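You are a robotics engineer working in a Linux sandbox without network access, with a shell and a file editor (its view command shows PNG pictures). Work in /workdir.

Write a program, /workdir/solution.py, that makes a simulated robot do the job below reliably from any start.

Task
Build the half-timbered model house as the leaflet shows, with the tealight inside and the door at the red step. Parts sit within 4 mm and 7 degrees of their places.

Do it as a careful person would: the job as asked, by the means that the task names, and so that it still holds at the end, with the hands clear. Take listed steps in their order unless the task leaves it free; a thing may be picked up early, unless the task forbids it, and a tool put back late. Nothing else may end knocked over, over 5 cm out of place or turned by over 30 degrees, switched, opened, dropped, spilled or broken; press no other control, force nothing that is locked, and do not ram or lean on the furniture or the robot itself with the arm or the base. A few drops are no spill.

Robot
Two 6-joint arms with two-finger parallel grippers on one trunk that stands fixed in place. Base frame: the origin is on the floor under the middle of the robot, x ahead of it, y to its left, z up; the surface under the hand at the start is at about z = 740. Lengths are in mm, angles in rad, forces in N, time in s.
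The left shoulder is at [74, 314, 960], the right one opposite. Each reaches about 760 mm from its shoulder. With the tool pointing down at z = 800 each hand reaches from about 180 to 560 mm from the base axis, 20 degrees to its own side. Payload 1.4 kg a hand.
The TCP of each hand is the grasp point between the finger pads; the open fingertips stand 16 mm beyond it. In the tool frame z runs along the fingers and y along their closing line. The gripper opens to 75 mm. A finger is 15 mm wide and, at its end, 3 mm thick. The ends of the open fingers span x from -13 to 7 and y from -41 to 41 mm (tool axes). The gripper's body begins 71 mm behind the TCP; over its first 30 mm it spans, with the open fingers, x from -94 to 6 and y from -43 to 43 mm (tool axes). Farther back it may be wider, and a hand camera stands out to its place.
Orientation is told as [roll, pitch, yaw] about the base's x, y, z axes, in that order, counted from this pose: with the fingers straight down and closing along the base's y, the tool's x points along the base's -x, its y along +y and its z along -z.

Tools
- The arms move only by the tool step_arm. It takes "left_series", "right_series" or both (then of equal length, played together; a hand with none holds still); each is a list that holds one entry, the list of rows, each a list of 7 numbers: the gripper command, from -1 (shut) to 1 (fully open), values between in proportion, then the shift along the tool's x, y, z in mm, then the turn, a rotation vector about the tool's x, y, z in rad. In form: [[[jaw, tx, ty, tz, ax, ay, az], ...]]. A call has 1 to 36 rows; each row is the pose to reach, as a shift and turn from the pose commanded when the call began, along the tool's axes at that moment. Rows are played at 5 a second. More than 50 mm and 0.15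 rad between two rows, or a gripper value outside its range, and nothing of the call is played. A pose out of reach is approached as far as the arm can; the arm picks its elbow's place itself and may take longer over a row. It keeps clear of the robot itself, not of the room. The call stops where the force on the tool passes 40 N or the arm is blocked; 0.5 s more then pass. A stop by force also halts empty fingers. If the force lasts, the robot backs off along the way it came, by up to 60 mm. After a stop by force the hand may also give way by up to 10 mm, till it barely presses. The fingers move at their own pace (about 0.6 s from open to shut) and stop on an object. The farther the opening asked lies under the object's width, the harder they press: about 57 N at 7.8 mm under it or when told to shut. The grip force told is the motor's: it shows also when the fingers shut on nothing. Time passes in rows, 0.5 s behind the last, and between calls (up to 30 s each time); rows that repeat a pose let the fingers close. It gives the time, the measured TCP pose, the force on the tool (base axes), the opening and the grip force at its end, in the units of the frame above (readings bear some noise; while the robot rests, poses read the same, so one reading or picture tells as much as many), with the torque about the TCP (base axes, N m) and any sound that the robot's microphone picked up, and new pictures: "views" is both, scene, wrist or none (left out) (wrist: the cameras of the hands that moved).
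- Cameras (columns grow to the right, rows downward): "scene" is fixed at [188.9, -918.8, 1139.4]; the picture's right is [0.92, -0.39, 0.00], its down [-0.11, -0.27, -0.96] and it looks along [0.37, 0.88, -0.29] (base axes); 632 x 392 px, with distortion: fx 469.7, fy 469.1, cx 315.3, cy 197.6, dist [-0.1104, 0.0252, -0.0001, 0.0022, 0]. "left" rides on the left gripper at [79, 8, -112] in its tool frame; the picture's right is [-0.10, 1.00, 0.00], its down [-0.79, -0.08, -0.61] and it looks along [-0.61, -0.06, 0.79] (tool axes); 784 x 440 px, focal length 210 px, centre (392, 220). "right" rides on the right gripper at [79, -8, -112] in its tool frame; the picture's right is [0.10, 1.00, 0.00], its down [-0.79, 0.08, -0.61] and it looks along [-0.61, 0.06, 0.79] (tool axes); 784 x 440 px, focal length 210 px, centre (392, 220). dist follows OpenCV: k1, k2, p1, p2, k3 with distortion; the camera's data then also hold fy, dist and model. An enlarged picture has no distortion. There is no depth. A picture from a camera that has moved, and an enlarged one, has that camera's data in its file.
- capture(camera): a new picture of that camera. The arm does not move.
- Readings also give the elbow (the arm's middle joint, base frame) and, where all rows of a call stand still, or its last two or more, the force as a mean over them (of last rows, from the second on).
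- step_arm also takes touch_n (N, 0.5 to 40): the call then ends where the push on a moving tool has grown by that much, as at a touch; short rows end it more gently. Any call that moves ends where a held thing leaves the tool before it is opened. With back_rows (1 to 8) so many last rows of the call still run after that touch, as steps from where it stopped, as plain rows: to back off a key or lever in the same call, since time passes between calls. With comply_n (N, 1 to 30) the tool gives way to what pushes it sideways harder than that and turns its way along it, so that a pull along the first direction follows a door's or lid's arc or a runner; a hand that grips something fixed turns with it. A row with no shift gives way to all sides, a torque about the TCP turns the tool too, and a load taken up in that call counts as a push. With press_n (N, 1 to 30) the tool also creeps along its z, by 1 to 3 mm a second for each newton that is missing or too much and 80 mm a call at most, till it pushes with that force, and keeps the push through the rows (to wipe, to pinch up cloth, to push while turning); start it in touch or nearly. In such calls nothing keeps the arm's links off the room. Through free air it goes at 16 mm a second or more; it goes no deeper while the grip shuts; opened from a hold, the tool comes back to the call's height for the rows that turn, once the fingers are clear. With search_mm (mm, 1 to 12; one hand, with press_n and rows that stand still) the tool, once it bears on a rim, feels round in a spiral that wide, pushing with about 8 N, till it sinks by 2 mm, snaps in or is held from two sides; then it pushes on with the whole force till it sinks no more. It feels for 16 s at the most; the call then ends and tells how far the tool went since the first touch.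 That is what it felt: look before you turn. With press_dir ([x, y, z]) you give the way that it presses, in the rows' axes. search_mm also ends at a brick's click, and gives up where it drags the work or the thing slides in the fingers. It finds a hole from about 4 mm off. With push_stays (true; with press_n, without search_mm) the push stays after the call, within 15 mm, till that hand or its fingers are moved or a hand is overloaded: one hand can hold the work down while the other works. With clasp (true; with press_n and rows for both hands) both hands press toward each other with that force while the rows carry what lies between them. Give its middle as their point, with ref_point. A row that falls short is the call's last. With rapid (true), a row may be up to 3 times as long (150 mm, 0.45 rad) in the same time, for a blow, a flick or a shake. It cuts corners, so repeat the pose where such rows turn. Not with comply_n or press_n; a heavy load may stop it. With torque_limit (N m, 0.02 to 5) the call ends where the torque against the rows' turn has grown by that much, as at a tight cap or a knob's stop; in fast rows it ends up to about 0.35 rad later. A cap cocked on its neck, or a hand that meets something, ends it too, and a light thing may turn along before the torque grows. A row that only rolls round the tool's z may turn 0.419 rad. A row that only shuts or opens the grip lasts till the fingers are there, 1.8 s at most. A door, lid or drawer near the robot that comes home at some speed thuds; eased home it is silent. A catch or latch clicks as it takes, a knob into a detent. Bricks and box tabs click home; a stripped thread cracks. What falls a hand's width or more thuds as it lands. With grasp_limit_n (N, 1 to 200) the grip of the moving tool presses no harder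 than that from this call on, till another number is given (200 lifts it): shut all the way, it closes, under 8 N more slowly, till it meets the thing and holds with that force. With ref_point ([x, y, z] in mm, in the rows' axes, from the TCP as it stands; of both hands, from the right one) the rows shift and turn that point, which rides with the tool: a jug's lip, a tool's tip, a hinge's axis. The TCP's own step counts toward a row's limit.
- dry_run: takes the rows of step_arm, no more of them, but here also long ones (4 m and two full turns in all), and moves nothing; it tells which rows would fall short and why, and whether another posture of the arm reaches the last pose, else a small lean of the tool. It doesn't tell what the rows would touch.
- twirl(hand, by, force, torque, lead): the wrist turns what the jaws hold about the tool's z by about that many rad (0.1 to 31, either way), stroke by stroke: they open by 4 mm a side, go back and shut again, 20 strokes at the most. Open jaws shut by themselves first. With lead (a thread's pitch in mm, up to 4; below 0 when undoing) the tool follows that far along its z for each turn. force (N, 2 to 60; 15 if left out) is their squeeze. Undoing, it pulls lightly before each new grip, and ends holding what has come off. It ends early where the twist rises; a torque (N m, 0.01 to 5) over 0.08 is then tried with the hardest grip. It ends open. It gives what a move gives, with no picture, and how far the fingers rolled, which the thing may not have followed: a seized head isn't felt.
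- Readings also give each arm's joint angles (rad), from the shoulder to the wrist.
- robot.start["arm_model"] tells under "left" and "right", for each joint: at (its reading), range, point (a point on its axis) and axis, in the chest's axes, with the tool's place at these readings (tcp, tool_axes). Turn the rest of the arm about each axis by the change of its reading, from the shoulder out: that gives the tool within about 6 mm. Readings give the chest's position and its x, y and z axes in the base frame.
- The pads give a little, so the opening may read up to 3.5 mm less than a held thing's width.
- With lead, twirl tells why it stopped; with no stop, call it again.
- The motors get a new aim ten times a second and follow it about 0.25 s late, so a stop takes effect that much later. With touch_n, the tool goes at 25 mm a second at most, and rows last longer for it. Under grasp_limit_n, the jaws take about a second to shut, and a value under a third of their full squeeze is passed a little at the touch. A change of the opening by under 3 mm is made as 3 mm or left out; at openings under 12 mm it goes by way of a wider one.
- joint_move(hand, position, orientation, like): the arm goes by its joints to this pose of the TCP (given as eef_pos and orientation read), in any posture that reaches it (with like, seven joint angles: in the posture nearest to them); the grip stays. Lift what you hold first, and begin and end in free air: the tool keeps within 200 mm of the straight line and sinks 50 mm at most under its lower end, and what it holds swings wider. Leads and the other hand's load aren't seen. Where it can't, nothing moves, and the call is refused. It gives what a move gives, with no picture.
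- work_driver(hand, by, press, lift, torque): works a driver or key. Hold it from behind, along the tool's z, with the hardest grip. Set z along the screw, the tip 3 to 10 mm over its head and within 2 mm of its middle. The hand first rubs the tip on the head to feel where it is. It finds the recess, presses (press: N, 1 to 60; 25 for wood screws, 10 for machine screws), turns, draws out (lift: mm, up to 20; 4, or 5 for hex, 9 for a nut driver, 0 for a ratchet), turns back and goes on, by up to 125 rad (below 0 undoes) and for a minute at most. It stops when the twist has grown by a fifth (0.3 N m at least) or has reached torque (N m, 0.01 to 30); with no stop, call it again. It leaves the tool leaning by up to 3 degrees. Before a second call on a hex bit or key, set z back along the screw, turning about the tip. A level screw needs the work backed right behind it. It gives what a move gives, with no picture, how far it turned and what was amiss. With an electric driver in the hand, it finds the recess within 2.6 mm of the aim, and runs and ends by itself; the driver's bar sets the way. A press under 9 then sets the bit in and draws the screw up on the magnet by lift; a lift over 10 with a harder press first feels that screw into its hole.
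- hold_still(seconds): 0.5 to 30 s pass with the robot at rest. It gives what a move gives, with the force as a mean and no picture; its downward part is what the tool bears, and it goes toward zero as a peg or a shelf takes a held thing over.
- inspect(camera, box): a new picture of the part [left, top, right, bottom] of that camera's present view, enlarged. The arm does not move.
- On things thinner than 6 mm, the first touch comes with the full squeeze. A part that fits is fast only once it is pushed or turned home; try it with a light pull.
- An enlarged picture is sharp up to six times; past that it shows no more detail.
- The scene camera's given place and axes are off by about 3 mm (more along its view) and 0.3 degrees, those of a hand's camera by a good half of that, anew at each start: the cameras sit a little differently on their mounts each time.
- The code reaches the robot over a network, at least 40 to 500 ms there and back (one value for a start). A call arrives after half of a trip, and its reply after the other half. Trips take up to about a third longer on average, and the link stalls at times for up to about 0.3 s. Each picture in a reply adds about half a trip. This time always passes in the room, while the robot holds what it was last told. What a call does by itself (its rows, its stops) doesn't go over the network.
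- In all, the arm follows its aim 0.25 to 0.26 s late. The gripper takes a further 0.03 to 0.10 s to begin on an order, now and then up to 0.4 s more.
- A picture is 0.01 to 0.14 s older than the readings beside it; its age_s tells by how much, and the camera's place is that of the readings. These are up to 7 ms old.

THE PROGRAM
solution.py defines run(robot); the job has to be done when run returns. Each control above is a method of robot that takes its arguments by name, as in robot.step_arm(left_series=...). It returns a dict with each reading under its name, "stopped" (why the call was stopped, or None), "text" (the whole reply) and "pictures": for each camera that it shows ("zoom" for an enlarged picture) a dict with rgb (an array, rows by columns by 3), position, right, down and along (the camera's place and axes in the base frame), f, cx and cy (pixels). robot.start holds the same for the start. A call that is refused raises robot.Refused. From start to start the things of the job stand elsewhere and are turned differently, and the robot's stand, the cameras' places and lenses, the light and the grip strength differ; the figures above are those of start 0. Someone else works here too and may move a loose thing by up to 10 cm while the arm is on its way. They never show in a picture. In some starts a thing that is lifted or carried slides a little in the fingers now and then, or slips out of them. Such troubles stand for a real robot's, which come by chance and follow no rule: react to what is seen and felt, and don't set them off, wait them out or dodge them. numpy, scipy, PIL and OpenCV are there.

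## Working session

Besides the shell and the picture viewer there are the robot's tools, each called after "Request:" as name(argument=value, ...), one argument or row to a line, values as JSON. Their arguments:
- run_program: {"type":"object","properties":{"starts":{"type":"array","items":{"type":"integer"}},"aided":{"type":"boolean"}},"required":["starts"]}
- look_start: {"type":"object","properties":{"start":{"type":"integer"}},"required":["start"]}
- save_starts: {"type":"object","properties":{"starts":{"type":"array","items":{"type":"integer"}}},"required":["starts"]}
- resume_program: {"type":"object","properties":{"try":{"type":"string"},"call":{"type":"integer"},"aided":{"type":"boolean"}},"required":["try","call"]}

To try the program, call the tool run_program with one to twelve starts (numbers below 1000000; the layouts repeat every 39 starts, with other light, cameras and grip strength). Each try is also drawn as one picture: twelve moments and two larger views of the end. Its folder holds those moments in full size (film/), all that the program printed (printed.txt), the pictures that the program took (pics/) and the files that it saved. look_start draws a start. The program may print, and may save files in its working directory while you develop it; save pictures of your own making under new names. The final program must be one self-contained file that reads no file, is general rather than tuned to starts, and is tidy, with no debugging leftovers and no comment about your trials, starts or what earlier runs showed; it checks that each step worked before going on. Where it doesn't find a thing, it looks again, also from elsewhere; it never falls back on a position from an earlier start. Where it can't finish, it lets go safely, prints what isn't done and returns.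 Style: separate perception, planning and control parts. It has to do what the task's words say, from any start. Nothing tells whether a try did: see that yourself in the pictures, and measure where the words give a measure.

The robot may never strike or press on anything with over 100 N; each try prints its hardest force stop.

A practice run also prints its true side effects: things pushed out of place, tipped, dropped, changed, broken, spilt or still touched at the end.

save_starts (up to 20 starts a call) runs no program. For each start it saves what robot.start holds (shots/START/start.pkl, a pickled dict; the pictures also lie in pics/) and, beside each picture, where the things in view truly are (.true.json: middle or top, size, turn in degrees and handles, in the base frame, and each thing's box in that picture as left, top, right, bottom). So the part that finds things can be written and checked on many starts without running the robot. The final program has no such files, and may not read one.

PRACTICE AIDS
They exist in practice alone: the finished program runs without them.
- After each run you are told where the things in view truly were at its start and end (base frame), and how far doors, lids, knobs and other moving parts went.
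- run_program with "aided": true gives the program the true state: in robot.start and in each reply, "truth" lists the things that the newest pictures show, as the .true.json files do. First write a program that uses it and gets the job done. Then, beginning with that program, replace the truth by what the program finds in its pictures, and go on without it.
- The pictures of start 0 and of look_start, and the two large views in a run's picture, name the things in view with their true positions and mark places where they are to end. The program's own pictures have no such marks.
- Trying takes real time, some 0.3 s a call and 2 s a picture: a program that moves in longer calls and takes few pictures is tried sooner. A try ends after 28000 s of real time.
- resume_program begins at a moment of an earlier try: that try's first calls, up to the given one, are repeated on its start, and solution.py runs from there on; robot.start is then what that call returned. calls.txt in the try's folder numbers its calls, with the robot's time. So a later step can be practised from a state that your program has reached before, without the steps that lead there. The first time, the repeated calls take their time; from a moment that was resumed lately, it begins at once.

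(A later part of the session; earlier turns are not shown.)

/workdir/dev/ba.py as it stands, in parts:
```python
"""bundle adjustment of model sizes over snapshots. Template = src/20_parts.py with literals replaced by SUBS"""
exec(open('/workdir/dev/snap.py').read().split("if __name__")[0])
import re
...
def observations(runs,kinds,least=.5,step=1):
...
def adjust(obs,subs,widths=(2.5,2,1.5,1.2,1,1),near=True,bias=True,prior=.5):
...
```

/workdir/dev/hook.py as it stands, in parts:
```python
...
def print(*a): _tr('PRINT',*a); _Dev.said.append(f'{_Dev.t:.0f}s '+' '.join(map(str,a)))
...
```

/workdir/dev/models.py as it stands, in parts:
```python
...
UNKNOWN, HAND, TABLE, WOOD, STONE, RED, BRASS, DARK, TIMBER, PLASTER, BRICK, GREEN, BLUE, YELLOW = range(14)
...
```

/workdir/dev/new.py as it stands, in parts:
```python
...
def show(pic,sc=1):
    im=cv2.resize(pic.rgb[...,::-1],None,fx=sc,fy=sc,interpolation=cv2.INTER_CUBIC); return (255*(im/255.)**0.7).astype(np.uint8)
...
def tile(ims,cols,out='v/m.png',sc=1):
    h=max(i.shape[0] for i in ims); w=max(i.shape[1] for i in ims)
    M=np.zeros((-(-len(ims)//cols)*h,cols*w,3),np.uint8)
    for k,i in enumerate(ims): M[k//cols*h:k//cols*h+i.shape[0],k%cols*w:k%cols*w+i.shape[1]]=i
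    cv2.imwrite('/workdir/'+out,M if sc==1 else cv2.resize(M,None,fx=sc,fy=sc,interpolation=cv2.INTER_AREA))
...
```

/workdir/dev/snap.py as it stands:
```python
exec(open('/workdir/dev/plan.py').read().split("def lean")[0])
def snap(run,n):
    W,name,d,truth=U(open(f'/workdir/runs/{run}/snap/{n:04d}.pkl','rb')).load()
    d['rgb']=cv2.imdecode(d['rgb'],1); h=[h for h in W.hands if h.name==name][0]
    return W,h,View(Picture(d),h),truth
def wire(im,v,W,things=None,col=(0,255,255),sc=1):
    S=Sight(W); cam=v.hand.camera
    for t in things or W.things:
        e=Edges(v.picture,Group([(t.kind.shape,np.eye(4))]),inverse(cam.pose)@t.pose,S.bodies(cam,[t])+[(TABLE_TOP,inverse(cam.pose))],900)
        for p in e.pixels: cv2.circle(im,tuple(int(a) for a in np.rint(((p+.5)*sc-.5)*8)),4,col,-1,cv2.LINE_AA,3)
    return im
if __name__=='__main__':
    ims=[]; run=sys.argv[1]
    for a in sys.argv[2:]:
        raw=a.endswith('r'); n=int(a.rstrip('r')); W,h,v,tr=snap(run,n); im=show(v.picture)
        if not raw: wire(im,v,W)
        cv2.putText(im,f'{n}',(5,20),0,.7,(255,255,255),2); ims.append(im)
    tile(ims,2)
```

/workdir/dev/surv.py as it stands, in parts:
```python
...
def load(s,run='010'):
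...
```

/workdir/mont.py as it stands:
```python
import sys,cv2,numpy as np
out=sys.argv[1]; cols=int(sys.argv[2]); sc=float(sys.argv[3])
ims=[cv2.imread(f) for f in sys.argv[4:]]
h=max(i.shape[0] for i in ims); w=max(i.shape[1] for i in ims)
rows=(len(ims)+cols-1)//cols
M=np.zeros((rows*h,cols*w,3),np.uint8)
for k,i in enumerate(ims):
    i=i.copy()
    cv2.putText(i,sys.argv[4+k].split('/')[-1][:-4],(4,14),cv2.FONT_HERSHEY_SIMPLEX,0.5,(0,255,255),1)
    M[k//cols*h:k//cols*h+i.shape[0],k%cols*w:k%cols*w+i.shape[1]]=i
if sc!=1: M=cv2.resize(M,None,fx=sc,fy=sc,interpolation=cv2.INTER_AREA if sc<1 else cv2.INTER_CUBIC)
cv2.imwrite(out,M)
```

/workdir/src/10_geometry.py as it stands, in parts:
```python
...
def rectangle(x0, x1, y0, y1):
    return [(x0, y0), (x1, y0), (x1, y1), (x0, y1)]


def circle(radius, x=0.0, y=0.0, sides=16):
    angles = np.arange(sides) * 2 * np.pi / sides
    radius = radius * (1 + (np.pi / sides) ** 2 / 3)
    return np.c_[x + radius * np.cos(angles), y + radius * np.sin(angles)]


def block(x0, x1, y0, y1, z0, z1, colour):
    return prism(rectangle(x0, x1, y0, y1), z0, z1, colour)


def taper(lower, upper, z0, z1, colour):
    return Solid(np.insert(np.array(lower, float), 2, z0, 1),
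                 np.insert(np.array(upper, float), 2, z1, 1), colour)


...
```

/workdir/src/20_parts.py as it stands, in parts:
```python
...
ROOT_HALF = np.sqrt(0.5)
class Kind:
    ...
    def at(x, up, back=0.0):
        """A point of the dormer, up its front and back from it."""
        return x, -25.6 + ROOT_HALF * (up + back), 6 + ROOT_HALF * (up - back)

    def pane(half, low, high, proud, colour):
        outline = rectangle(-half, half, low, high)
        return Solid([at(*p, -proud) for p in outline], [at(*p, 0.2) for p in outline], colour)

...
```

```bash
cd /workdir && python3 - <<'E'
import pickle
C=pickle.load(open('runs/015_start22/calls.pkl','rb'))
for c in C[358:384]:
    r=c['reply']; T=r.get('truth') or []
    print(c['n'],c['name'][:4],r.get('time_s'),len(T),' '.join(f"{t['name'].split()[-1][:3]}{t['centre']}".replace('.0','').replace(' ','') for t in T if t['name'].split()[-1] in('gable','frame','beam','half','tealight','chimney')))
E
cat runs/015_start22/calls.txt | sed -n 372,384p | cut -c1-200; ls runs/015_start22/pics | sed -n '1,5p;150,160p'
```

```text
359 step 677.3 16 tea[311,-43,780] fra[309,-42,849] gab[606,-446,777]
360 insp None 16 tea[311,-43,780] fra[309,-42,849] gab[606,-446,777]
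361 insp None 16 tea[311,-43,780] fra[309,-42,849] gab[606,-446,777]
362 step 684.2 16 tea[311,-43,780] fra[309,-42,849] gab[606,-446,777]
363 insp None 16 tea[311,-43,780] fra[309,-42,849] gab[606,-446,777]
364 step 686.7 16 tea[311,-43,780] fra[309,-42,849] gab[606,-446,777]
365 insp None 16 tea[311,-43,780] fra[309,-42,849] gab[606,-446,777]
366 step 690.0 16 tea[311,-43,780] fra[309,-42,849] gab[606,-446,777]
367 step 692.3 16 tea[311,-43,780] fra[309,-42,849] gab[606,-446,777]
368 step 693.9 16 tea[311,-43,780] fra[309,-42,849] gab[607,-445,778]
369 step 695.7 16 tea[311,-43,780] fra[309,-42,849] gab[600,-448,790]
370 step 700.7 16 tea[311,-43,780] fra[309,-42,849] gab[236,-27,920]
371 insp None 16 tea[311,-43,780] fra[309,-42,849] gab[236,-27,920]
372 insp None 16 tea[311,-43,780] fra[309,-42,849] gab[236,-27,920]
373 step 706.2 16 tea[311,-43,780] fra[309,-42,849] gab[238,-20,909]
374 insp None 16 tea[311,-43,780] fra[309,-42,849] gab[238,-20,909]
375 insp None 16 tea[311,-43,780] fra[309,-42,849] gab[238,-20,909]
376 step 712.1 16 tea[311,-43,780] fra[309,-43,850] gab[237,-20,898]
377 step 714.7 16 tea[311,-43,780] fra[309,-42,850] gab[239,-18,894]
378 step 715.6 16 tea[311,-43,780] fra[309,-42,850] gab[239,-18,894]
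379 step 717.0 16 tea[311,-43,780] fra[309,-43,850] gab[239,-18,894]
380 step 719.0 16 tea[311,-43,780] fra[309,-43,850] gab[239,-18,894]
381 insp None 16 tea[311,-43,780] fra[309,-43,850] gab[239,-18,894]
382 insp None 16 tea[311,-43,780] fra[309,-43,850] gab[239,-18,894]
383 step 724.9 16 tea[311,-43,780] fra[309,-43,850] gab[239,-18,894]
384 insp None 16 tea[311,-43,780] fra[309,-43,850] gab[239,-18,894]
372 702.3 s inspect
373 706.2 s step_arm
374 706.5 s inspect
375 707.9 s inspect
376 712.1 s step_arm
377 714.7 s step_arm
378 715.6 s step_arm
379 717.0 s step_arm
380 719.0 s step_arm
381 719.3 s inspect
382 720.6 s inspect
383 724.9 s step_arm
384 725.2 s inspect
000_left.json
000_left.png
000_right.json
000_right.png
000_scene.json
232_zoom.png
235_zoom.json
235_zoom.png
237_zoom.json
237_zoom.png
242_zoom.json
242_zoom.png
243_zoom.json
243_zoom.png
247_zoom.json
247_zoom.png
```

```bash
cd /workdir && python3 - <<'E'
import pickle
C=pickle.load(open('runs/015_start22/calls.pkl','rb'))
for n in (347,349,352,355,356,359,373,376,377,380,391,398,402):
    c=C[n-1]; r=c['reply']; T=r.get('truth') or []
    print(c['n'],' '.join(f"{t['name'].split()[-1][:2]}{t['centre']}t{t['tilt']}".replace('.0','').replace(' ','') for t in T if t['name'].split()[-1] in('post','frame','plinth')))
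print(C[375]['reply']['truth'][0])
E
python3 mont.py v/m.png 2 1 runs/015_start22/film/09_701s.png runs/015_start22/film/10_780s.png
```

```text
347 pl[310,-43,754]t0 po[395,-26,810]t0 po[365,-111,810]t0 po[224,-60,810]t0 po[254,25,810]t0 po[295,-86,804]t0 po[325,0,804]t0 fr[309,-43,849]t0
349 pl[310,-43,754]t0 po[395,-26,810]t0 po[365,-111,810]t0 po[224,-60,810]t0 po[254,25,810]t0 po[295,-86,804]t0 po[325,0,804]t0 fr[309,-43,849]t0
352 pl[310,-43,754]t0 po[395,-26,810]t0 po[365,-111,810]t0 po[224,-60,810]t0 po[254,25,810]t0 po[295,-86,804]t0 po[325,0,804]t0 fr[309,-43,849]t0
355 pl[310,-43,754]t0 po[395,-26,810]t0 po[365,-111,810]t0 po[224,-60,810]t0 po[254,25,810]t0 po[295,-86,804]t0 po[325,0,804]t0 fr[309,-43,850]t0
356 pl[310,-43,754]t0 po[396,-26,810]t0 po[365,-111,810]t0 po[224,-60,810]t0 po[254,25,810]t0 po[295,-86,804]t0 po[325,-1,804]t0 fr[309,-42,849]t0
359 pl[310,-43,754]t0 po[396,-26,810]t0 po[365,-111,810]t0 po[224,-60,810]t0 po[254,25,810]t0 po[295,-86,804]t0 po[325,0,804]t0 fr[309,-42,849]t0
373 pl[310,-43,754]t0 po[396,-26,810]t0 po[365,-111,810]t0 po[224,-60,810]t0 po[254,25,810]t0 po[295,-86,804]t0 po[325,0,804]t0 fr[309,-42,849]t0
376 pl[310,-43,754]t0 po[395,-26,810]t0 po[366,-111,810]t0 po[223,-61,810]t1 po[254,24,810]t1 po[295,-86,804]t0 po[325,-1,804]t0 fr[309,-43,850]t0
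377 pl[310,-43,754]t0 po[395,-26,810]t0 po[365,-111,810]t0 po[224,-60,810]t0 po[254,25,810]t0 po[295,-85,804]t0 po[325,0,804]t0 fr[309,-42,850]t0
380 pl[310,-43,754]t0 po[396,-26,810]t0 po[366,-111,810]t0 po[224,-60,810]t0 po[254,25,810]t0 po[295,-85,804]t0 po[325,-1,804]t0 fr[309,-43,850]t0
391 pl[310,-43,754]t0 po[396,-26,810]t0 po[366,-111,810]t0 po[224,-60,810]t0 po[254,25,810]t0 po[295,-85,804]t0 po[325,-1,804]t0 fr[309,-43,850]t0
398 pl[310,-43,754]t0 po[396,-26,810]t0 po[366,-111,810]t0 po[224,-60,810]t0 po[254,25,810]t0 po[295,-85,804]t0 po[325,-1,804]t0 fr[309,-44,850]t0
402 pl[310,-43,754]t0 po[396,-26,810]t0 po[366,-111,810]t0 po[224,-60,810]t0 po[254,25,810]t0 po[295,-85,804]t0 po[325,-1,804]t0 fr[309,-44,850]t0
{'name': 'house plinth', 'centre': [310.0, -43.0, 754.0], 'size': [210.0, 150.0, 28.0], 'yaw': -20.0, 'tilt': 0, 'foot_top_z': [740.0, 768.0]}
```

View /workdir/runs/015_start18/film.png

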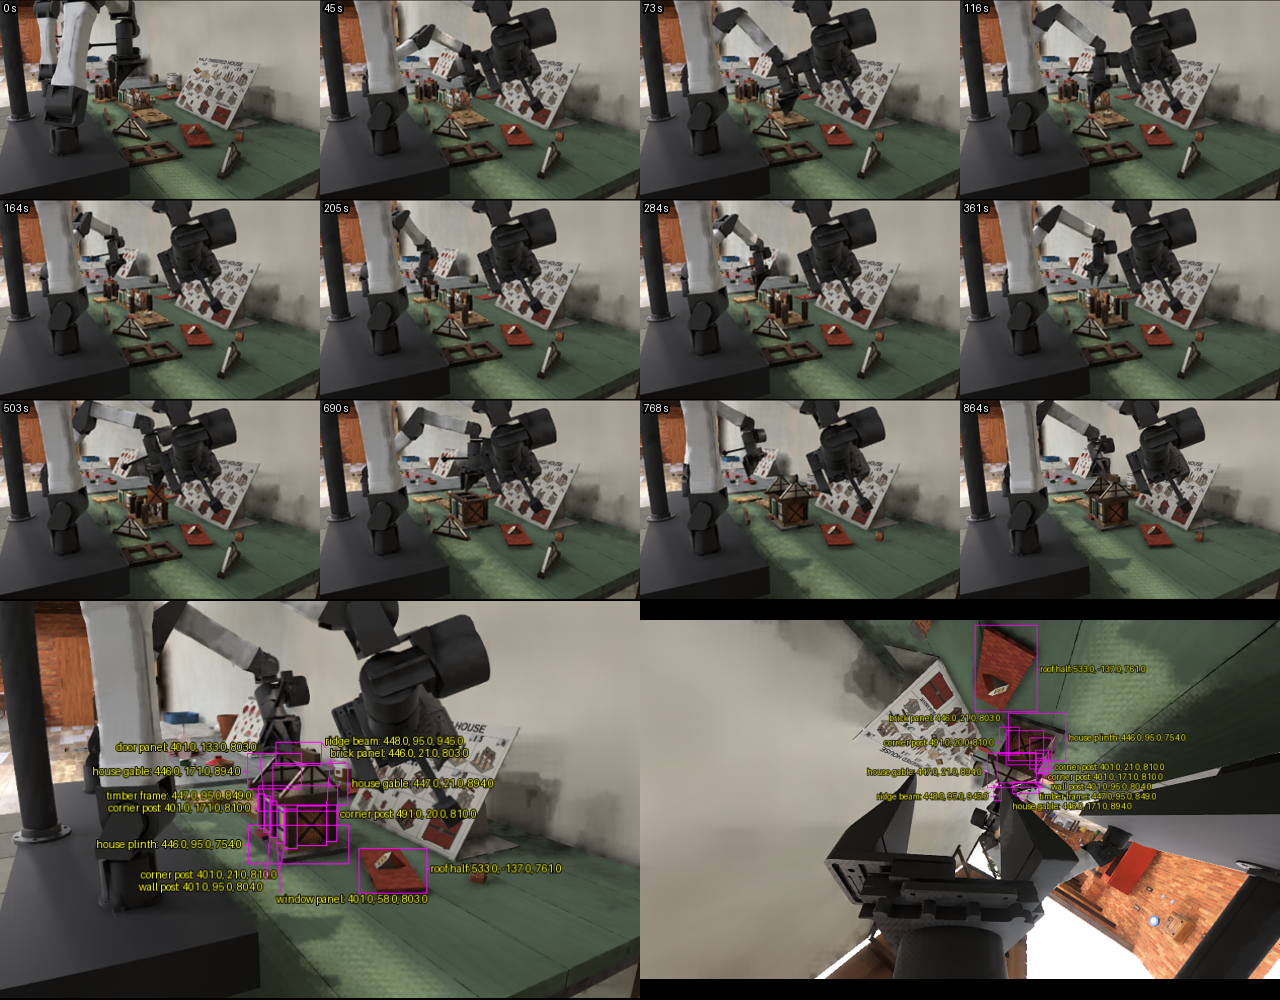

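```bash
cd /workdir && t() { cut -c1-150 runs/015_start$1/trace.txt; }; echo == 18; t 18 | awk '/SET ridge/{f=1} f' | grep -v -E "view|wide" | head -40; echo == 19; t 19 | grep -v view | tail -32 | head -20; echo == 21;  t 21 | tail -22; echo == 25; t 25 | tail -32
```

```text
== 18
 780.7 c444 SET ridge beam (447,104,922 y-89) cost 0.6 
 788.0 c446   travel left 3 [448 108 971] w 13.1
 788.0 c447     fit plinth q0.64 n210 [-1.2 0.7 -0.5][0.1 -0.2 0.4] 
 788.0 c447     fit ridge beam q0.68 n280 [0.1 0.0 -0.1][0.3 0.4 -0.0] 
 788.0 c448     fit plinth q0.60 n225 [0.1 -2.6 -1.3][-0.3 -0.1 0.1] 
 788.0 c448     fit ridge beam q0.16 n39 [0.0 0.0 -0.4][-0.0 -0.3 -0.0] 
 788.0 c448   work [1.4 -1.0 28.7][0.2 0.8 -0.7] sd [0.28 0.25 0.72 0.25 0.54 0.17]
 792.4 c449   settle miss [-1.1 1.5 -3.1] [0.5 0.4 -0.1] sag [1.3 0.2 2.3]
 792.4 c450     fit plinth q0.61 n210 [0.7 0.5 -0.4][0.4 -0.1 0.0] 
 792.4 c450     fit ridge beam q0.66 n276 [-0.1 0.1 0.2][-0.0 0.1 -0.1] 
 792.4 c451     fit plinth q0.60 n236 [0.5 -0.3 0.2][-0.0 -0.0 -0.0] 
 792.4 c451     fit ridge beam q0.36 n28 [0.0 0.0 0.0][0.0 -0.0 0.0] 
 792.4 c451   work [-1.0 -1.2 11.4][-0.6 0.5 0.0] sd [0.23 0.21 0.68 0.20 0.51 0.14]
 797.9 c452   press 12 [-1.1 0.7 8.0][0.4 0.3 -0.1] F [-2.2, 0.1, 1.8] w 13.1
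 797.9 c453     fit plinth q0.65 n214 [-0.3 0.1 -0.4][-0.0 -0.3 -0.0] 
 797.9 c453     fit ridge beam q0.65 n271 [-0.2 -0.1 0.3][-0.2 0.6 0.1] 
 797.9 c454     fit plinth q0.61 n233 [0.2 -0.1 0.0][-0.1 0.1 0.1] 
 797.9 c454     fit ridge beam q0.47 n29 [0.0 0.0 -0.0][-0.0 -0.0 0.0] 
 797.9 c454   work [0.1 0.0 8.4][0.3 0.9 -0.1] sd [0.23 0.20 0.68 0.17 0.51 0.13]
 803.1 c455   press 12 [-0.3 0.7 8.8][0.4 0.3 -0.0] F [-2.1, 0.5, 2.6] w 13.1
 803.1 c456     fit plinth q0.63 n214 [-0.7 0.1 -0.5][-0.1 -0.0 -0.1] 
 803.1 c456     fit ridge beam q0.67 n268 [-0.2 -0.2 0.3][-0.0 0.4 0.1] 
 803.1 c457     fit plinth q0.61 n233 [0.1 -0.2 0.0][-0.1 0.0 0.1] 
 803.1 c457     fit ridge beam q0.45 n29 [0.0 -0.0 -0.1][-0.0 0.3 -0.0] 
 803.1 c457   work [0.2 0.0 9.3][0.3 0.5 0.0] sd [0.23 0.19 0.68 0.16 0.50 0.12]
 808.2 c458   press 12 [-0.3 0.6 9.7][0.4 0.1 0.0] F [-1.2, -1.4, 2.4] w 13.1
 808.2 c459     fit plinth q0.63 n210 [0.2 0.7 -0.4][0.0 -0.2 -0.2] 
 808.2 c459     fit ridge beam q0.65 n265 [-0.1 -0.3 0.4][-0.1 0.5 0.2] 
 808.2 c460     fit plinth q0.60 n233 [-0.1 -0.4 -0.0][-0.1 0.0 0.1] 
 808.2 c460     fit ridge beam q0.45 n29 [0.0 -0.1 -0.1][-0.0 0.4 -0.1] 
 808.2 c460   work [0.2 -0.1 10.1][0.3 0.4 0.1] sd [0.24 0.18 0.68 0.15 0.50 0.12]
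 813.3 c461   press 12 [-0.1 0.5 10.2][0.3 0.2 -0.2] F [-1.4, 0.6, 1.9] w 13.1
 813.3 c462     fit plinth q0.64 n212 [0.6 -0.8 -0.6][-0.2 -0.1 -0.3] 
 813.3 c462     fit ridge beam q0.67 n266 [-0.2 -0.3 0.7][0.0 0.6 0.2] 
 813.3 c463     fit plinth q0.59 n234 [0.1 -0.3 0.0][-0.1 0.1 0.1] 
 813.3 c463     fit ridge beam q0.45 n29 [0.0 -0.1 -0.1][-0.0 0.3 -0.1] 
 813.3 c463   work [-0.2 0.3 11.0][0.3 0.5 0.1] sd [0.24 0.18 0.69 0.14 0.49 0.12]
 818.5 c464   press 12 [-2.1 0.6 11.1][0.3 0.4 -0.2] F [-1.7, -0.2, 3.7] w 13.1
 818.5 c465     fit plinth q0.66 n203 [-1.3 0.9 0.1][-0.1 -0.0 0.0] 
 818.5 c465     fit ridge beam q0.64 n266 [-0.1 -0.3 0.9][-0.1 0.8 0.2] 
== 19
 556.4 c297     fit panel rack q0.67 n531 [-0.4 -0.3 -0.4][-0.2 -0.1 0.2] 
 556.4 c297     fit panel rack q0.68 n525 [-0.4 -0.3 -0.4][-0.2 -0.1 0.2] wide
 556.4 c297     fit brick panel q0.40 n403 [0.1 0.6 0.1][0.0 -0.2 0.7] 
 556.4 c297 PRINT the brick panel isn't in its place
 556.4 c297 TAKE brick panel left (490,266,743 y-81) cost 0.3 lean 19 slack 0 grip [0.0 0.0 62.0] cpu 59
 558.7 c298   travel left 2 [490 268 853] w 30.0
 558.7 c299     fit panel rack q0.68 n573 [0.2 -0.6 -0.2][0.0 0.0 -0.0] 
 558.7 c299     fit panel rack q0.68 n572 [0.2 -0.6 -0.2][0.0 0.0 -0.0] wide
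 558.7 c299     fit brick panel q0.42 n407 [0.0 0.0 0.0][0.1 -0.1 -0.5] 
 561.5 c300   glide miss [-1.2 0.1 1.6] w 30.0
 561.5 c301     fit panel rack q0.67 n536 [1.2 -0.7 -0.6][-0.1 -0.0 0.0] 
 561.5 c301     fit panel rack q0.67 n537 [1.2 -0.7 -0.6][-0.2 -0.0 0.0] wide
 561.5 c301     fit brick panel q0.40 n401 [-0.4 1.0 -0.1][0.3 0.0 0.9] 
 561.5 c301 PRINT the brick panel isn't in its place
 561.5 c301 TAKE brick panel left (490,265,743 y-82) cost 0.3 lean 19 slack 0 grip [0.0 0.0 62.0] cpu 60
 563.8 c302   travel left 2 [490 268 853] w 30.0
 563.8 c303     fit panel rack q0.68 n583 [-0.3 -0.4 -0.3][-0.0 0.0 0.0] 
 563.8 c303     fit panel rack q0.68 n582 [-0.3 -0.4 -0.3][-0.0 0.0 0.0] wide
 563.8 c303     fit brick panel q0.43 n413 [0.2 0.0 0.1][-0.0 -0.3 -0.1] 
 566.4 c304   glide miss [-1.1 0.2 0.9] w 30.0
== 21
 126.5 c61    jaw 0 -> 19.4 grip 53.8
 128.4 c62    glide miss [1.7 1.0 -1.0] w 19.4
 128.4 c62  SET corner post (199,24,764 y-7) cost 0.2 
 133.2 c63    travel left 3 [201 25 864] w 19.4
 133.2 c64    view left zoom 2.4
 133.2 c64      fit plinth q0.61 n698 [6.6 -3.0 1.3][-0.4 -1.2 -0.1] 
 133.2 c64      fit plinth q0.60 n697 [6.6 -3.0 1.3][-0.4 -1.2 -0.1] wide
 133.2 c64      fit corner post q0.77 n191 [0.3 0.8 -1.9][1.1 0.6 -0.3] 
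 133.2 c64      fit corner post q0.81 n232 [0.4 0.9 -2.0][1.1 0.6 -0.1] wide
 133.2 c65    view right zoom 4.7
 133.2 c65      fit plinth q0.67 n653 [0.2 -0.1 0.2][0.1 0.1 0.0] 
 133.2 c65      fit plinth q0.68 n653 [0.2 -0.1 0.2][0.1 0.1 0.0] wide
 133.2 c65      fit corner post q0.60 n271 [-0.9 0.8 1.7][0.0 -0.3 1.5] 
 133.2 c65      fit corner post q0.61 n269 [-0.9 0.5 1.8][0.1 -0.3 1.4] wide
 133.2 c65    work [4.4 8.0 31.0][2.2 -0.4 1.2] sd [0.15 0.22 0.19 0.16 0.13 0.23]
 138.2 c66    settle miss [-0.4 0.4 -0.5] [0.2 0.2 0.0] sag [0.9 -0.0 1.1]
 138.2 c67    view left zoom 4.4
 138.2 c67      fit plinth q0.35 n764 [0.7 0.1 0.6][0.6 -0.4 0.1] 
 138.2 c67      fit plinth q0.31 n701 [-0.7 3.2 -2.1][-0.1 -0.7 8.6] wide
 138.2 c67  PRINT the plinth isn't in its place
 138.2 c67  PRINT Not done: the corner post, and all that follows it.
 138.2 c67  END
== 25
  53.1 c28      fit plinth q0.83 n910 [-4.6 0.3 3.5][0.6 -0.0 -0.0] 
  53.1 c28      fit plinth q0.83 n909 [-4.6 0.3 3.5][0.5 -0.0 -0.0] wide
  55.1 c29    glide miss [-1.2 1.2 -0.6] w 69.8
  55.1 c30    view left zoom 1.5
  55.1 c30      fit plinth q0.82 n895 [0.3 -0.8 0.0][0.1 -0.2 0.2] 
  55.1 c30      fit plinth q0.82 n895 [0.3 -0.8 0.1][0.1 -0.2 0.2] wide
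  57.9 c31    settle miss [-0.5 0.7 -0.1] [0.1 0.2 0.0] sag [0.1 -0.1 0.0]
  59.5 c32    press 4  F [0.7, -1.2, 1.8] w 69.8
  60.6 c33    jaw 0 -> 45.4 grip 55.5
  64.1 c34  STOPPED stopped in row 14 (left hand): the held thing left the tool; the commanded pose is now the measured one
  64.1 c34  PRINT the left arm stopped: stopped in row 14 (left hand): the held thing left the tool; the commanded pose is now the measured one
  64.1 c34  TAKE tealight right (670,7,740 y-3) cost 1.1 lean 50 slack 0 grip [0.0 0.0 16.0] cpu 11
  69.2 c36    travel left 3 [293 389 952] w 74.9
  73.0 c37    travel right 3 [667 -1 791] w 61.6
  73.0 c38    view right zoom 3.6
  73.0 c38      fit tealight q0.64 n281 [-2.7 -0.2 -7.2][-0.6 1.0 1.5] 
  73.0 c38      fit tealight q0.65 n274 [-2.5 -0.0 -7.3][-0.5 1.0 -5.2] wide
  75.0 c39    glide miss [1.3 -6.3 -7.4] w 61.6
  75.0 c40    view right zoom 3.8
  75.0 c40      fit tealight q0.43 n315 [0.6 -0.6 0.9][-1.0 0.9 1.0] 
  75.0 c40      fit tealight q0.46 n322 [1.4 -0.1 0.7][-0.9 0.9 0.1] wide
  80.0 c42    settle miss [1.0 -4.1 -6.1] [-0.8 0.2 -0.1] sag [-0.8 1.0 1.0]
  82.7 c43    jaw 0 -> 36.7 grip 11.3
  84.3 c44    glide miss [-3.6 -3.8 -16.1] w 36.7
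  84.3 c44  SET tealight (298,382,939 y72) cost 0.1 
  88.3 c45    travel right 3 [244 217 894] w 36.7
  88.3 c46    view right zoom 2.2
  88.3 c46      fit plinth q0.07 n263 [-1.7 1.3 -4.1][0.7 0.0 0.2] 
  88.3 c46      fit plinth q0.07 n260 [-1.3 3.9 -4.5][0.5 -0.2 0.3] wide
  88.3 c46  PRINT the plinth isn't in its place
  88.3 c46  PRINT Not done: the tealight, and all that follows it.
  88.3 c46  END
```

```bash
cd /workdir && cat > dev/multi.py <<'E'
exec(open('/workdir/dev/snap.py').read().split("if __name__")[0])
ims=[]
for a in sys.argv[1:]:
    run,a=a.split(':'); run=run.replace('/','_start')
    for x in a.split(','):
        raw=x.endswith('r'); n=int(x.rstrip('r')); W,h,v,tr=snap(run,n); im=show(v.picture)
        if not raw: wire(im,v,W)
        cv2.putText(im,f'{run[-2:]}:{n}',(5,20),0,.7,(255,255,255),2); ims.append(im)
tile(ims,2)
E
python3 dev/multi.py 015/18:465r,466r 015/19:301r,301 015/21:67r,67
```

```text
(no output)
```

View /workdir/v/m.png

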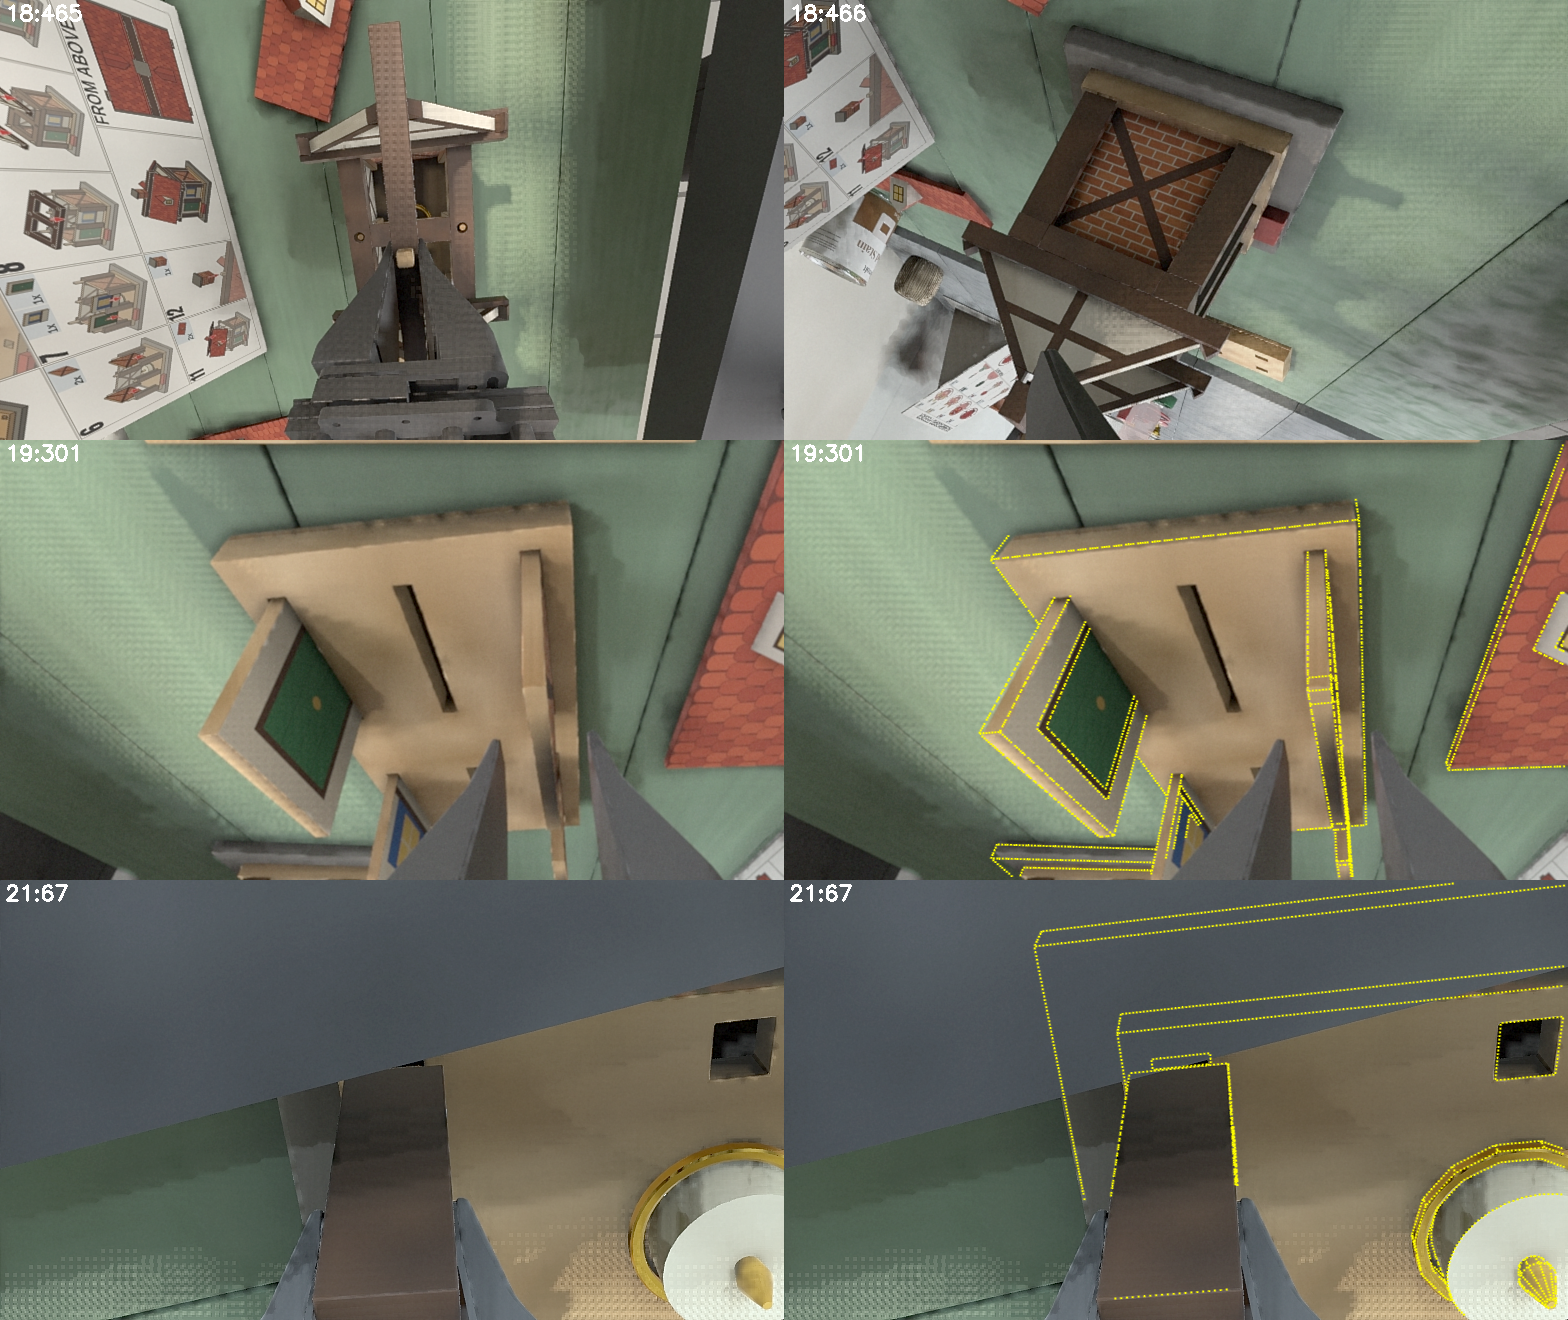

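```bash
cd /workdir && cat > dev/stat.py <<'E'
import sys,re,glob
for f in sorted(sum([glob.glob(f'/workdir/runs/{a}/trace.txt') for a in sys.argv[1:]],[])):
    out=[];n=0
    for l in open(f):
        if ' SET ' in l: name=l.split('SET ')[1][:5].strip(); n=0; rest='R' if 'REST' in l else ''
        elif 'press 12' in l: n+=1
        elif ' DONE ' in l: out.append(f'{name}{rest}{n}')
        elif 'CONFIRM FAILED' in l: out.append(f'{name}{n}!')
    print(f.split('/')[-2],' '.join(out))
E
python3 dev/stat.py '015_start18' '015_start19' 015_start22 015_start23; t() { cut -c1-150 runs/015_start$1/trace.txt; }; t 22 | sed -n 103,141p | grep -v -E "view"; t 18 | grep -B14 "CONFIRM" | grep -v view;  t 17 | tail -14
```

```text
015_start18 teali1 corne2 corne2 corne1 corne1 wall2 wall1 plast2 plast3 brick2 brick2 windo1 door3! timbe4 gable1 gable1
015_start19 teali1 corne1 corne1 corne1 corne1 wall1 wall1 plast10 plast1
015_start22 teali1 corne1! corne1 corne1 corne1 wall1 wall1 plast1 plast1 brick1 brick1 windo1 door1 timbe1 gable1 gable1 ridge1! roofR0
015_start23 teali1 corne1 corne1 corne1 corne1 wall1 wall2
 109.5 c57    travel left 5 [222 -59 862] w 19.3
 109.5 c58      fit plinth q0.69 n590 [0.0 -8.9 1.1][-1.4 -0.1 0.1] 
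 109.5 c58      fit plinth q0.69 n590 [0.0 -8.9 1.1][-1.4 -0.1 0.1] wide
 109.5 c58      fit corner post q0.65 n203 [-0.5 0.5 -1.1][0.0 0.2 0.2] 
 109.5 c58      fit corner post q0.65 n201 [-0.4 0.5 -1.2][0.0 0.3 0.1] wide
 109.5 c59      fit plinth q0.66 n800 [-0.1 0.2 -0.1][0.0 -0.0 -0.1] 
 109.5 c59      fit plinth q0.66 n802 [-0.1 0.2 -0.1][0.0 -0.0 -0.1] wide
 109.5 c59      fit corner post q0.57 n200 [-0.4 0.4 0.4][0.1 0.2 0.9] 
 109.5 c59      fit corner post q0.57 n201 [-0.3 0.3 0.6][0.1 0.2 0.8] wide
 109.5 c59    work [-0.4 11.1 30.4][1.4 0.5 0.9] sd [0.16 0.23 0.24 0.18 0.15 0.27]
 114.0 c60    settle miss [0.4 -0.3 -1.0] [0.1 -0.0 -0.3] sag [0.7 -0.3 1.2]
 114.0 c61      fit plinth q0.62 n715 [0.4 0.1 0.2][0.1 0.4 0.2] 
 114.0 c61      fit plinth q0.62 n715 [0.4 0.1 0.2][0.1 0.4 0.2] wide
 114.0 c61      fit corner post q0.78 n138 [0.4 -0.2 -0.4][0.0 -0.2 -0.3] 
 114.0 c61      fit corner post q0.74 n134 [1.2 -0.2 -2.2][-0.1 -1.4 -0.2] wide
 114.0 c62      fit plinth q0.67 n787 [0.0 -0.0 -0.1][0.0 0.0 0.0] 
 114.0 c62      fit plinth q0.67 n787 [0.0 -0.0 -0.1][0.0 0.0 0.0] wide
 114.0 c62      fit corner post q0.46 n199 [-0.2 0.2 0.2][0.0 -0.0 0.2] 
 114.0 c62      fit corner post q0.47 n200 [-0.2 0.1 0.3][0.0 -0.0 0.3] wide
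 114.0 c62    work [-0.2 -0.0 15.5][0.1 -0.2 -0.4] sd [0.12 0.16 0.19 0.14 0.12 0.22]
 119.0 c63    press 12 [-0.1 1.1 6.5][0.2 -0.0 -0.1] F [-0.5, 0.2, 0.7] w 19.3
 121.6 c64    press 8 [0.1 1.0 -1.0][0.2 0.1 -0.1] F [0.1, -1.5, 3.5] w 19.3
 124.0 c66    jaw 38 -> 38.1 grip 0.0
 126.2 c67    glide miss [0.5 -0.7 -1.0] w 38.1
 126.2 c68      fit plinth q0.70 n667 [1.6 -1.7 1.0][0.0 -0.1 0.1] 
 126.2 c68      fit plinth q0.70 n667 [1.6 -1.7 1.0][0.0 -0.1 0.1] wide
 126.2 c68      fit corner post q0.74 n297 [-1.3 -1.1 0.0][0.1 1.5 -0.7] 
 126.2 c68      fit corner post q0.73 n297 [-1.3 -1.1 0.1][0.1 1.5 -0.7] wide
 126.2 c69      fit plinth q0.60 n697 [0.1 0.3 -0.0][0.0 -0.4 -0.3] 
 126.2 c69      fit plinth q0.60 n696 [0.1 0.3 -0.1][0.0 -0.4 -0.4] wide
 126.2 c69      fit corner post q0.52 n338 [1.3 0.7 -0.5][0.1 -1.4 1.9] 
 126.2 c69      fit corner post q0.58 n331 [0.1 5.0 -3.8][-1.6 -1.7 3.4] wide
 126.2 c69  CONFIRM FAILED the corner post stands 8.7 mm and 3 degrees off [-2.3 6.0 -4.5][-1.3 0.1 2.6]
 615.1 c351   press 8 [1.7 1.1 23.7][0.4 -0.5 -0.1] F [-0.2, -1.0, 0.6] w 5.1
 617.6 c352   press 8 [2.4 0.0 -0.4][0.1 -0.4 -0.1] F [-1.8, -0.4, 0.1] w 5.1
 620.0 c353   press 8 [1.7 0.4 -0.5][0.1 -0.4 0.1] F [-0.6, 0.9, 3.1] w 5.1
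 622.1 c355   jaw 24 -> 24.3 grip 0.0
 623.8 c356   glide miss [1.3 -0.7 1.5] w 24.3
 623.8 c357     fit plinth q0.62 n393 [-1.2 1.0 0.8][-0.0 -0.0 0.1] 
 623.8 c357     fit plinth q0.62 n389 [-1.2 1.0 0.9][-0.0 -0.1 0.1] wide
 623.8 c357     fit door panel q0.75 n178 [-4.5 0.1 2.8][-0.4 1.1 1.2] 
 623.8 c357     fit door panel q0.74 n190 [-11.6 0.6 2.6][-0.1 4.5 1.2] wide
 623.8 c358     fit plinth q0.63 n308 [0.4 -0.2 0.0][-0.1 -0.0 0.2] 
 623.8 c358     fit plinth q0.64 n309 [0.5 -0.2 0.0][-0.1 -0.1 0.1] wide
 623.8 c358     fit door panel q0.93 n20 [-0.7 0.1 -1.6][-0.2 -0.2 -0.1] 
 623.8 c358 CONFIRM FAILED the door panel stands 3.2 mm and 1 degrees off [-2.1 0.3 2.4][-0.3 -0.0 1.1]
  49.5 c23    view left zoom 3.8
  49.5 c23      fit tealight q0.67 n315 [-0.5 2.9 -1.6][0.9 0.5 3.1] 
  49.5 c23      fit tealight q0.67 n314 [-0.4 2.9 -1.6][0.8 0.5 3.4] wide
  51.9 c24    glide miss [0.7 1.8 -1.0] w 62.1
  51.9 c25    view left zoom 3.6
  51.9 c25      fit tealight q0.65 n359 [-0.4 0.1 -0.4][1.2 0.6 1.6] 
  51.9 c25      fit tealight q0.65 n360 [-0.4 0.1 -0.5][1.1 0.6 1.9] wide
  56.9 c27    settle miss [2.9 1.6 1.0] [0.5 -0.1 -0.0] sag [-0.6 -0.5 0.4]
  59.5 c28    jaw 0 -> 36.9 grip 9.2
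  61.2 c29    glide miss [-0.7 0.7 -6.2] w 36.9
  61.2 c29  SET tealight (353,-389,888 y-3) cost 0.1 
  64.5 c30  PRINT the left arm stopped: out of reach
  64.5 c30  PRINT Not done: the tealight, and all that follows it.
  64.5 c30  END
```

```bash
cd /workdir && cat > /tmp/b3.py <<'E'
exec(open('/workdir/dev/ba.py').read())
O=observations(['015_start18','015_start22'],['timber frame','gable','ridge beam','roof half','chimney'],least=.42)
sel=lambda k:[o for o in O if o['kind']==k][:60]
for k in ('timber frame','gable','ridge beam','roof half','chimney'): print(k,len(sel(k)),[o['tag'] for o in sel(k)][:40])
adjust(sel('timber frame'),[("block(-85, 85, 35, 55, 0, 14.5, TIMBER), block(-85, 85, -55, -35, 0, 14.5, TIMBER)","block(-85, 85, $i=35, $o=55, 0, $h=14.5, TIMBER), block(-85, 85, -$o, -$i, 0, $h, TIMBER)"),("block(x - 10, x + 10, -35, 35, 0, 14.5, TIMBER)","block(x - $w=10, x + $w, -$i, $i, 0, $h, TIMBER)"),("circle(4.55, x, y, 12), 14.2, 14.52","circle($r=4.55, x, y, 12), $h-.3, $h+.02")])
adjust(sel('gable'),[("block(-10, 10, -80, 80, 0, 12, TIMBER)","block(-$bw=10, $bw, -80, 80, 0, $bh=12, TIMBER)"),("[(-70, 12), (70, 12), (16, 66), (-16, 66)], -4, 4","[(-$f=70, $bh), ($f, $bh), ($t=16, $nz=66), (-$t, $nz)], -$th=4, $th"),("rectangle(-3.3, 3.3, 12, 65.98), rectangle(-40, 40, 34, 39.8)","rectangle(-$k=3.3, $k, $bh, $nz-.02), rectangle(-40, 40, $c0=34, $c1=39.8)"),("[(7.5 * s, 66), (16 * s, 66), (7.5 * s, 74.3)], -4, 4","[($n=7.5 * s, $nz), ($t * s, $nz), ($n2=7.5 * s, $hz=74.3)], -$th, $th"),("[(70 * s, 12), (80 * s, 12), (75 * s, 17)], -10, 10","[($s0=70 * s, $bh), (80 * s, $bh), ($sy=75 * s, $sz=17)], -$sw=10, $sw"),("[(60.3 * s, 12), (69.9 * s, 12), (15.9 * s, 65.98), (6.3 * s, 65.98)]","[($p0=60.3 * s, $bh), (($f-.1) * s, $bh), (($t-.1) * s, $nz-.02), ($p1=6.3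 * s, $nz-.02)]"),("-4.02, 4.02","-$th-.02, $th+.02")])
adjust(sel('ridge beam'),[("block(-100, 100, -6.9, 6.9, 0, 22, TIMBER)","block(-100, 100, -$w=6.9, $w, 0, $h=22, TIMBER)"),("taper(rectangle(-68, 68, -6, 6), rectangle(-70.4, 70.4, -6, 6), -6, 0","taper(rectangle(-$a=68, $a, -$kw=6, $kw), rectangle(-$b=70.4, $b, -$kw, $kw), -$kh=6, 0"),("block(-4, 4, -4, 4, 22, 30, WOOD)","block(-$p=4, $p, -$p, $p, $h, $ph=30, WOOD)"),("taper(rectangle(-4, 4, -4, 4), rectangle(-2.8, 2.8, -2.8, 2.8), 30, 32","taper(rectangle(-$p, $p, -$p, $p), rectangle(-$q=2.8, $q, -$q, $q), $ph, $pt=32")])
adjust(sel('roof half'),[("-25.6 + ROOT_HALF * (up + back), 6 +","-$y0=25.6 + ROOT_HALF * (up + back), $t=6 +"),("(-13.1, 29.5), (13.1, 29.5), (0, 41.9)","(-$dw=13.1, $dh=29.5), ($dw, $dh), (0, $dt=41.9)"),("block(-100, 100, -42.75, 42.75, 0, 6, RED)","block(-100, 100, -$W=42.75, $W, 0, $t, RED)"),("at(0, 29.5)[1:], at(0, 29.5, 29.5)[1:]], -13.1, 13.1","at(0, $dh)[1:], at(0, $dh, $dh)[1:]], -$dw, $dw"),("pane(7.8, 7.7, 27.4","pane($a0=7.8, $a1=7.7, $a2=27.4"),("pane(6.0, 9.5, 25.6","pane($b0=6.0, $b1=9.5, $b2=25.6")])
E
time python3 /tmp/b3.py; python3 dev/multi.py 015/22:406r,408r,421r,429r,430r,433r
```

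```text
timber frame 16 ['start18l360', 'start18l362', 'start18l368', 'start18r369', 'start18l371', 'start18r372', 'start18l376', 'start18r377', 'start18l381', 'start18r382', 'start18l386', 'start18r387', 'start22r323', 'start22r325', 'start22r330', 'start22r333']
gable 60 ['start18r038', 'start18r041', 'start18r048', 'start18r059', 'start18r062', 'start18r065', 'start18r072', 'start18r082', 'start18r085', 'start18r088', 'start18r095', 'start18r106', 'start18r109', 'start18r116', 'start18r127', 'start18r130', 'start18r137', 'start18r147', 'start18r150', 'start18r153', 'start18r160', 'start18r171', 'start18r174', 'start18r181', 'start18r191', 'start18l196', 'start18r197', 'start18l199', 'start18r200', 'start18r209', 'start18r222', 'start18l227', 'start18r228', 'start18l230', 'start18r231', 'start18l233', 'start18r234', 'start18r243', 'start18r254', 'start18r259']
ridge beam 39 ['start18l094', 'start18r095', 'start18r116', 'start18r127', 'start18l146', 'start18l159', 'start18r160', 'start18r171', 'start18r259', 'start18r262', 'start18r271', 'start18r317', 'start18r326', 'start18r342', 'start18r345', 'start18r348', 'start18r358', 'start18l439', 'start18l441', 'start18l447', 'start18l450', 'start18l453', 'start18l456', 'start18l459', 'start18l462', 'start18l465', 'start18l468', 'start18l471', 'start18l474', 'start18l477', 'start18l480', 'start18l483', 'start18l486', 'start18l489', 'start22l209', 'start22r384', 'start22r386', 'start22r392', 'start22r395']
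roof half 27 ['start18l071', 'start18l227', 'start18l230', 'start18l233', 'start18l287', 'start18l290', 'start18l316', 'start22r406', 'start22r408', 'start22r414', 'start22r421', 'start22r423', 'start22r429', 'start22r432', 'start22r435', 'start22r438', 'start22r441', 'start22r444', 'start22r447', 'start22r450', 'start22r453', 'start22r456', 'start22r459', 'start22r462', 'start22r465', 'start22r468', 'start22r471']
chimney 0 []
16 views i=35.05(0.07), o=54.99(0.06), h=14.65(0.10), w=9.94(0.05), r=4.78(0.06) bias -0.21(0.14) match 0.438
60 views bw=9.85(0.03), bh=12.15(0.05), f=70.01(0.07), t=15.81(0.06), nz=65.62(0.12), th=4.05(0.02), k=3.67(0.04), c0=33.83(0.09), c1=39.83(0.09), n=7.77(0.11), n2=7.71(0.07), hz=74.03(0.13), s0=70.83(0.24), sy=76.34(0.12), sz=17.72(0.09), sw=6.01(0.09), p0=60.13(0.12), p1=6.55(0.08) bias -0.12(0.06) match 0.748
39 views w=6.91(0.06), h=21.85(0.18), a=69.65(0.84), kw=6.95(0.27), b=71.02(1.12), kh=4.15(0.39), p=3.76(0.10), ph=31.62(0.69), q=3.87(0.12), pt=31.59(0.24) bias 0.03(0.20) match 0.567
27 views y0=25.68(0.10), t=5.99(0.14), dw=13.09(0.07), dh=29.60(0.16), dt=41.55(0.17), W=42.94(0.04), a0=7.87(0.05), a1=7.64(0.12), a2=27.25(0.11), b0=7.87(0.12), b1=7.74(1.41), b2=27.24(1.41) bias -0.34(0.19) match 0.613
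real	1m3.390s
user	1m1.906s
sys	0m0.868s
```

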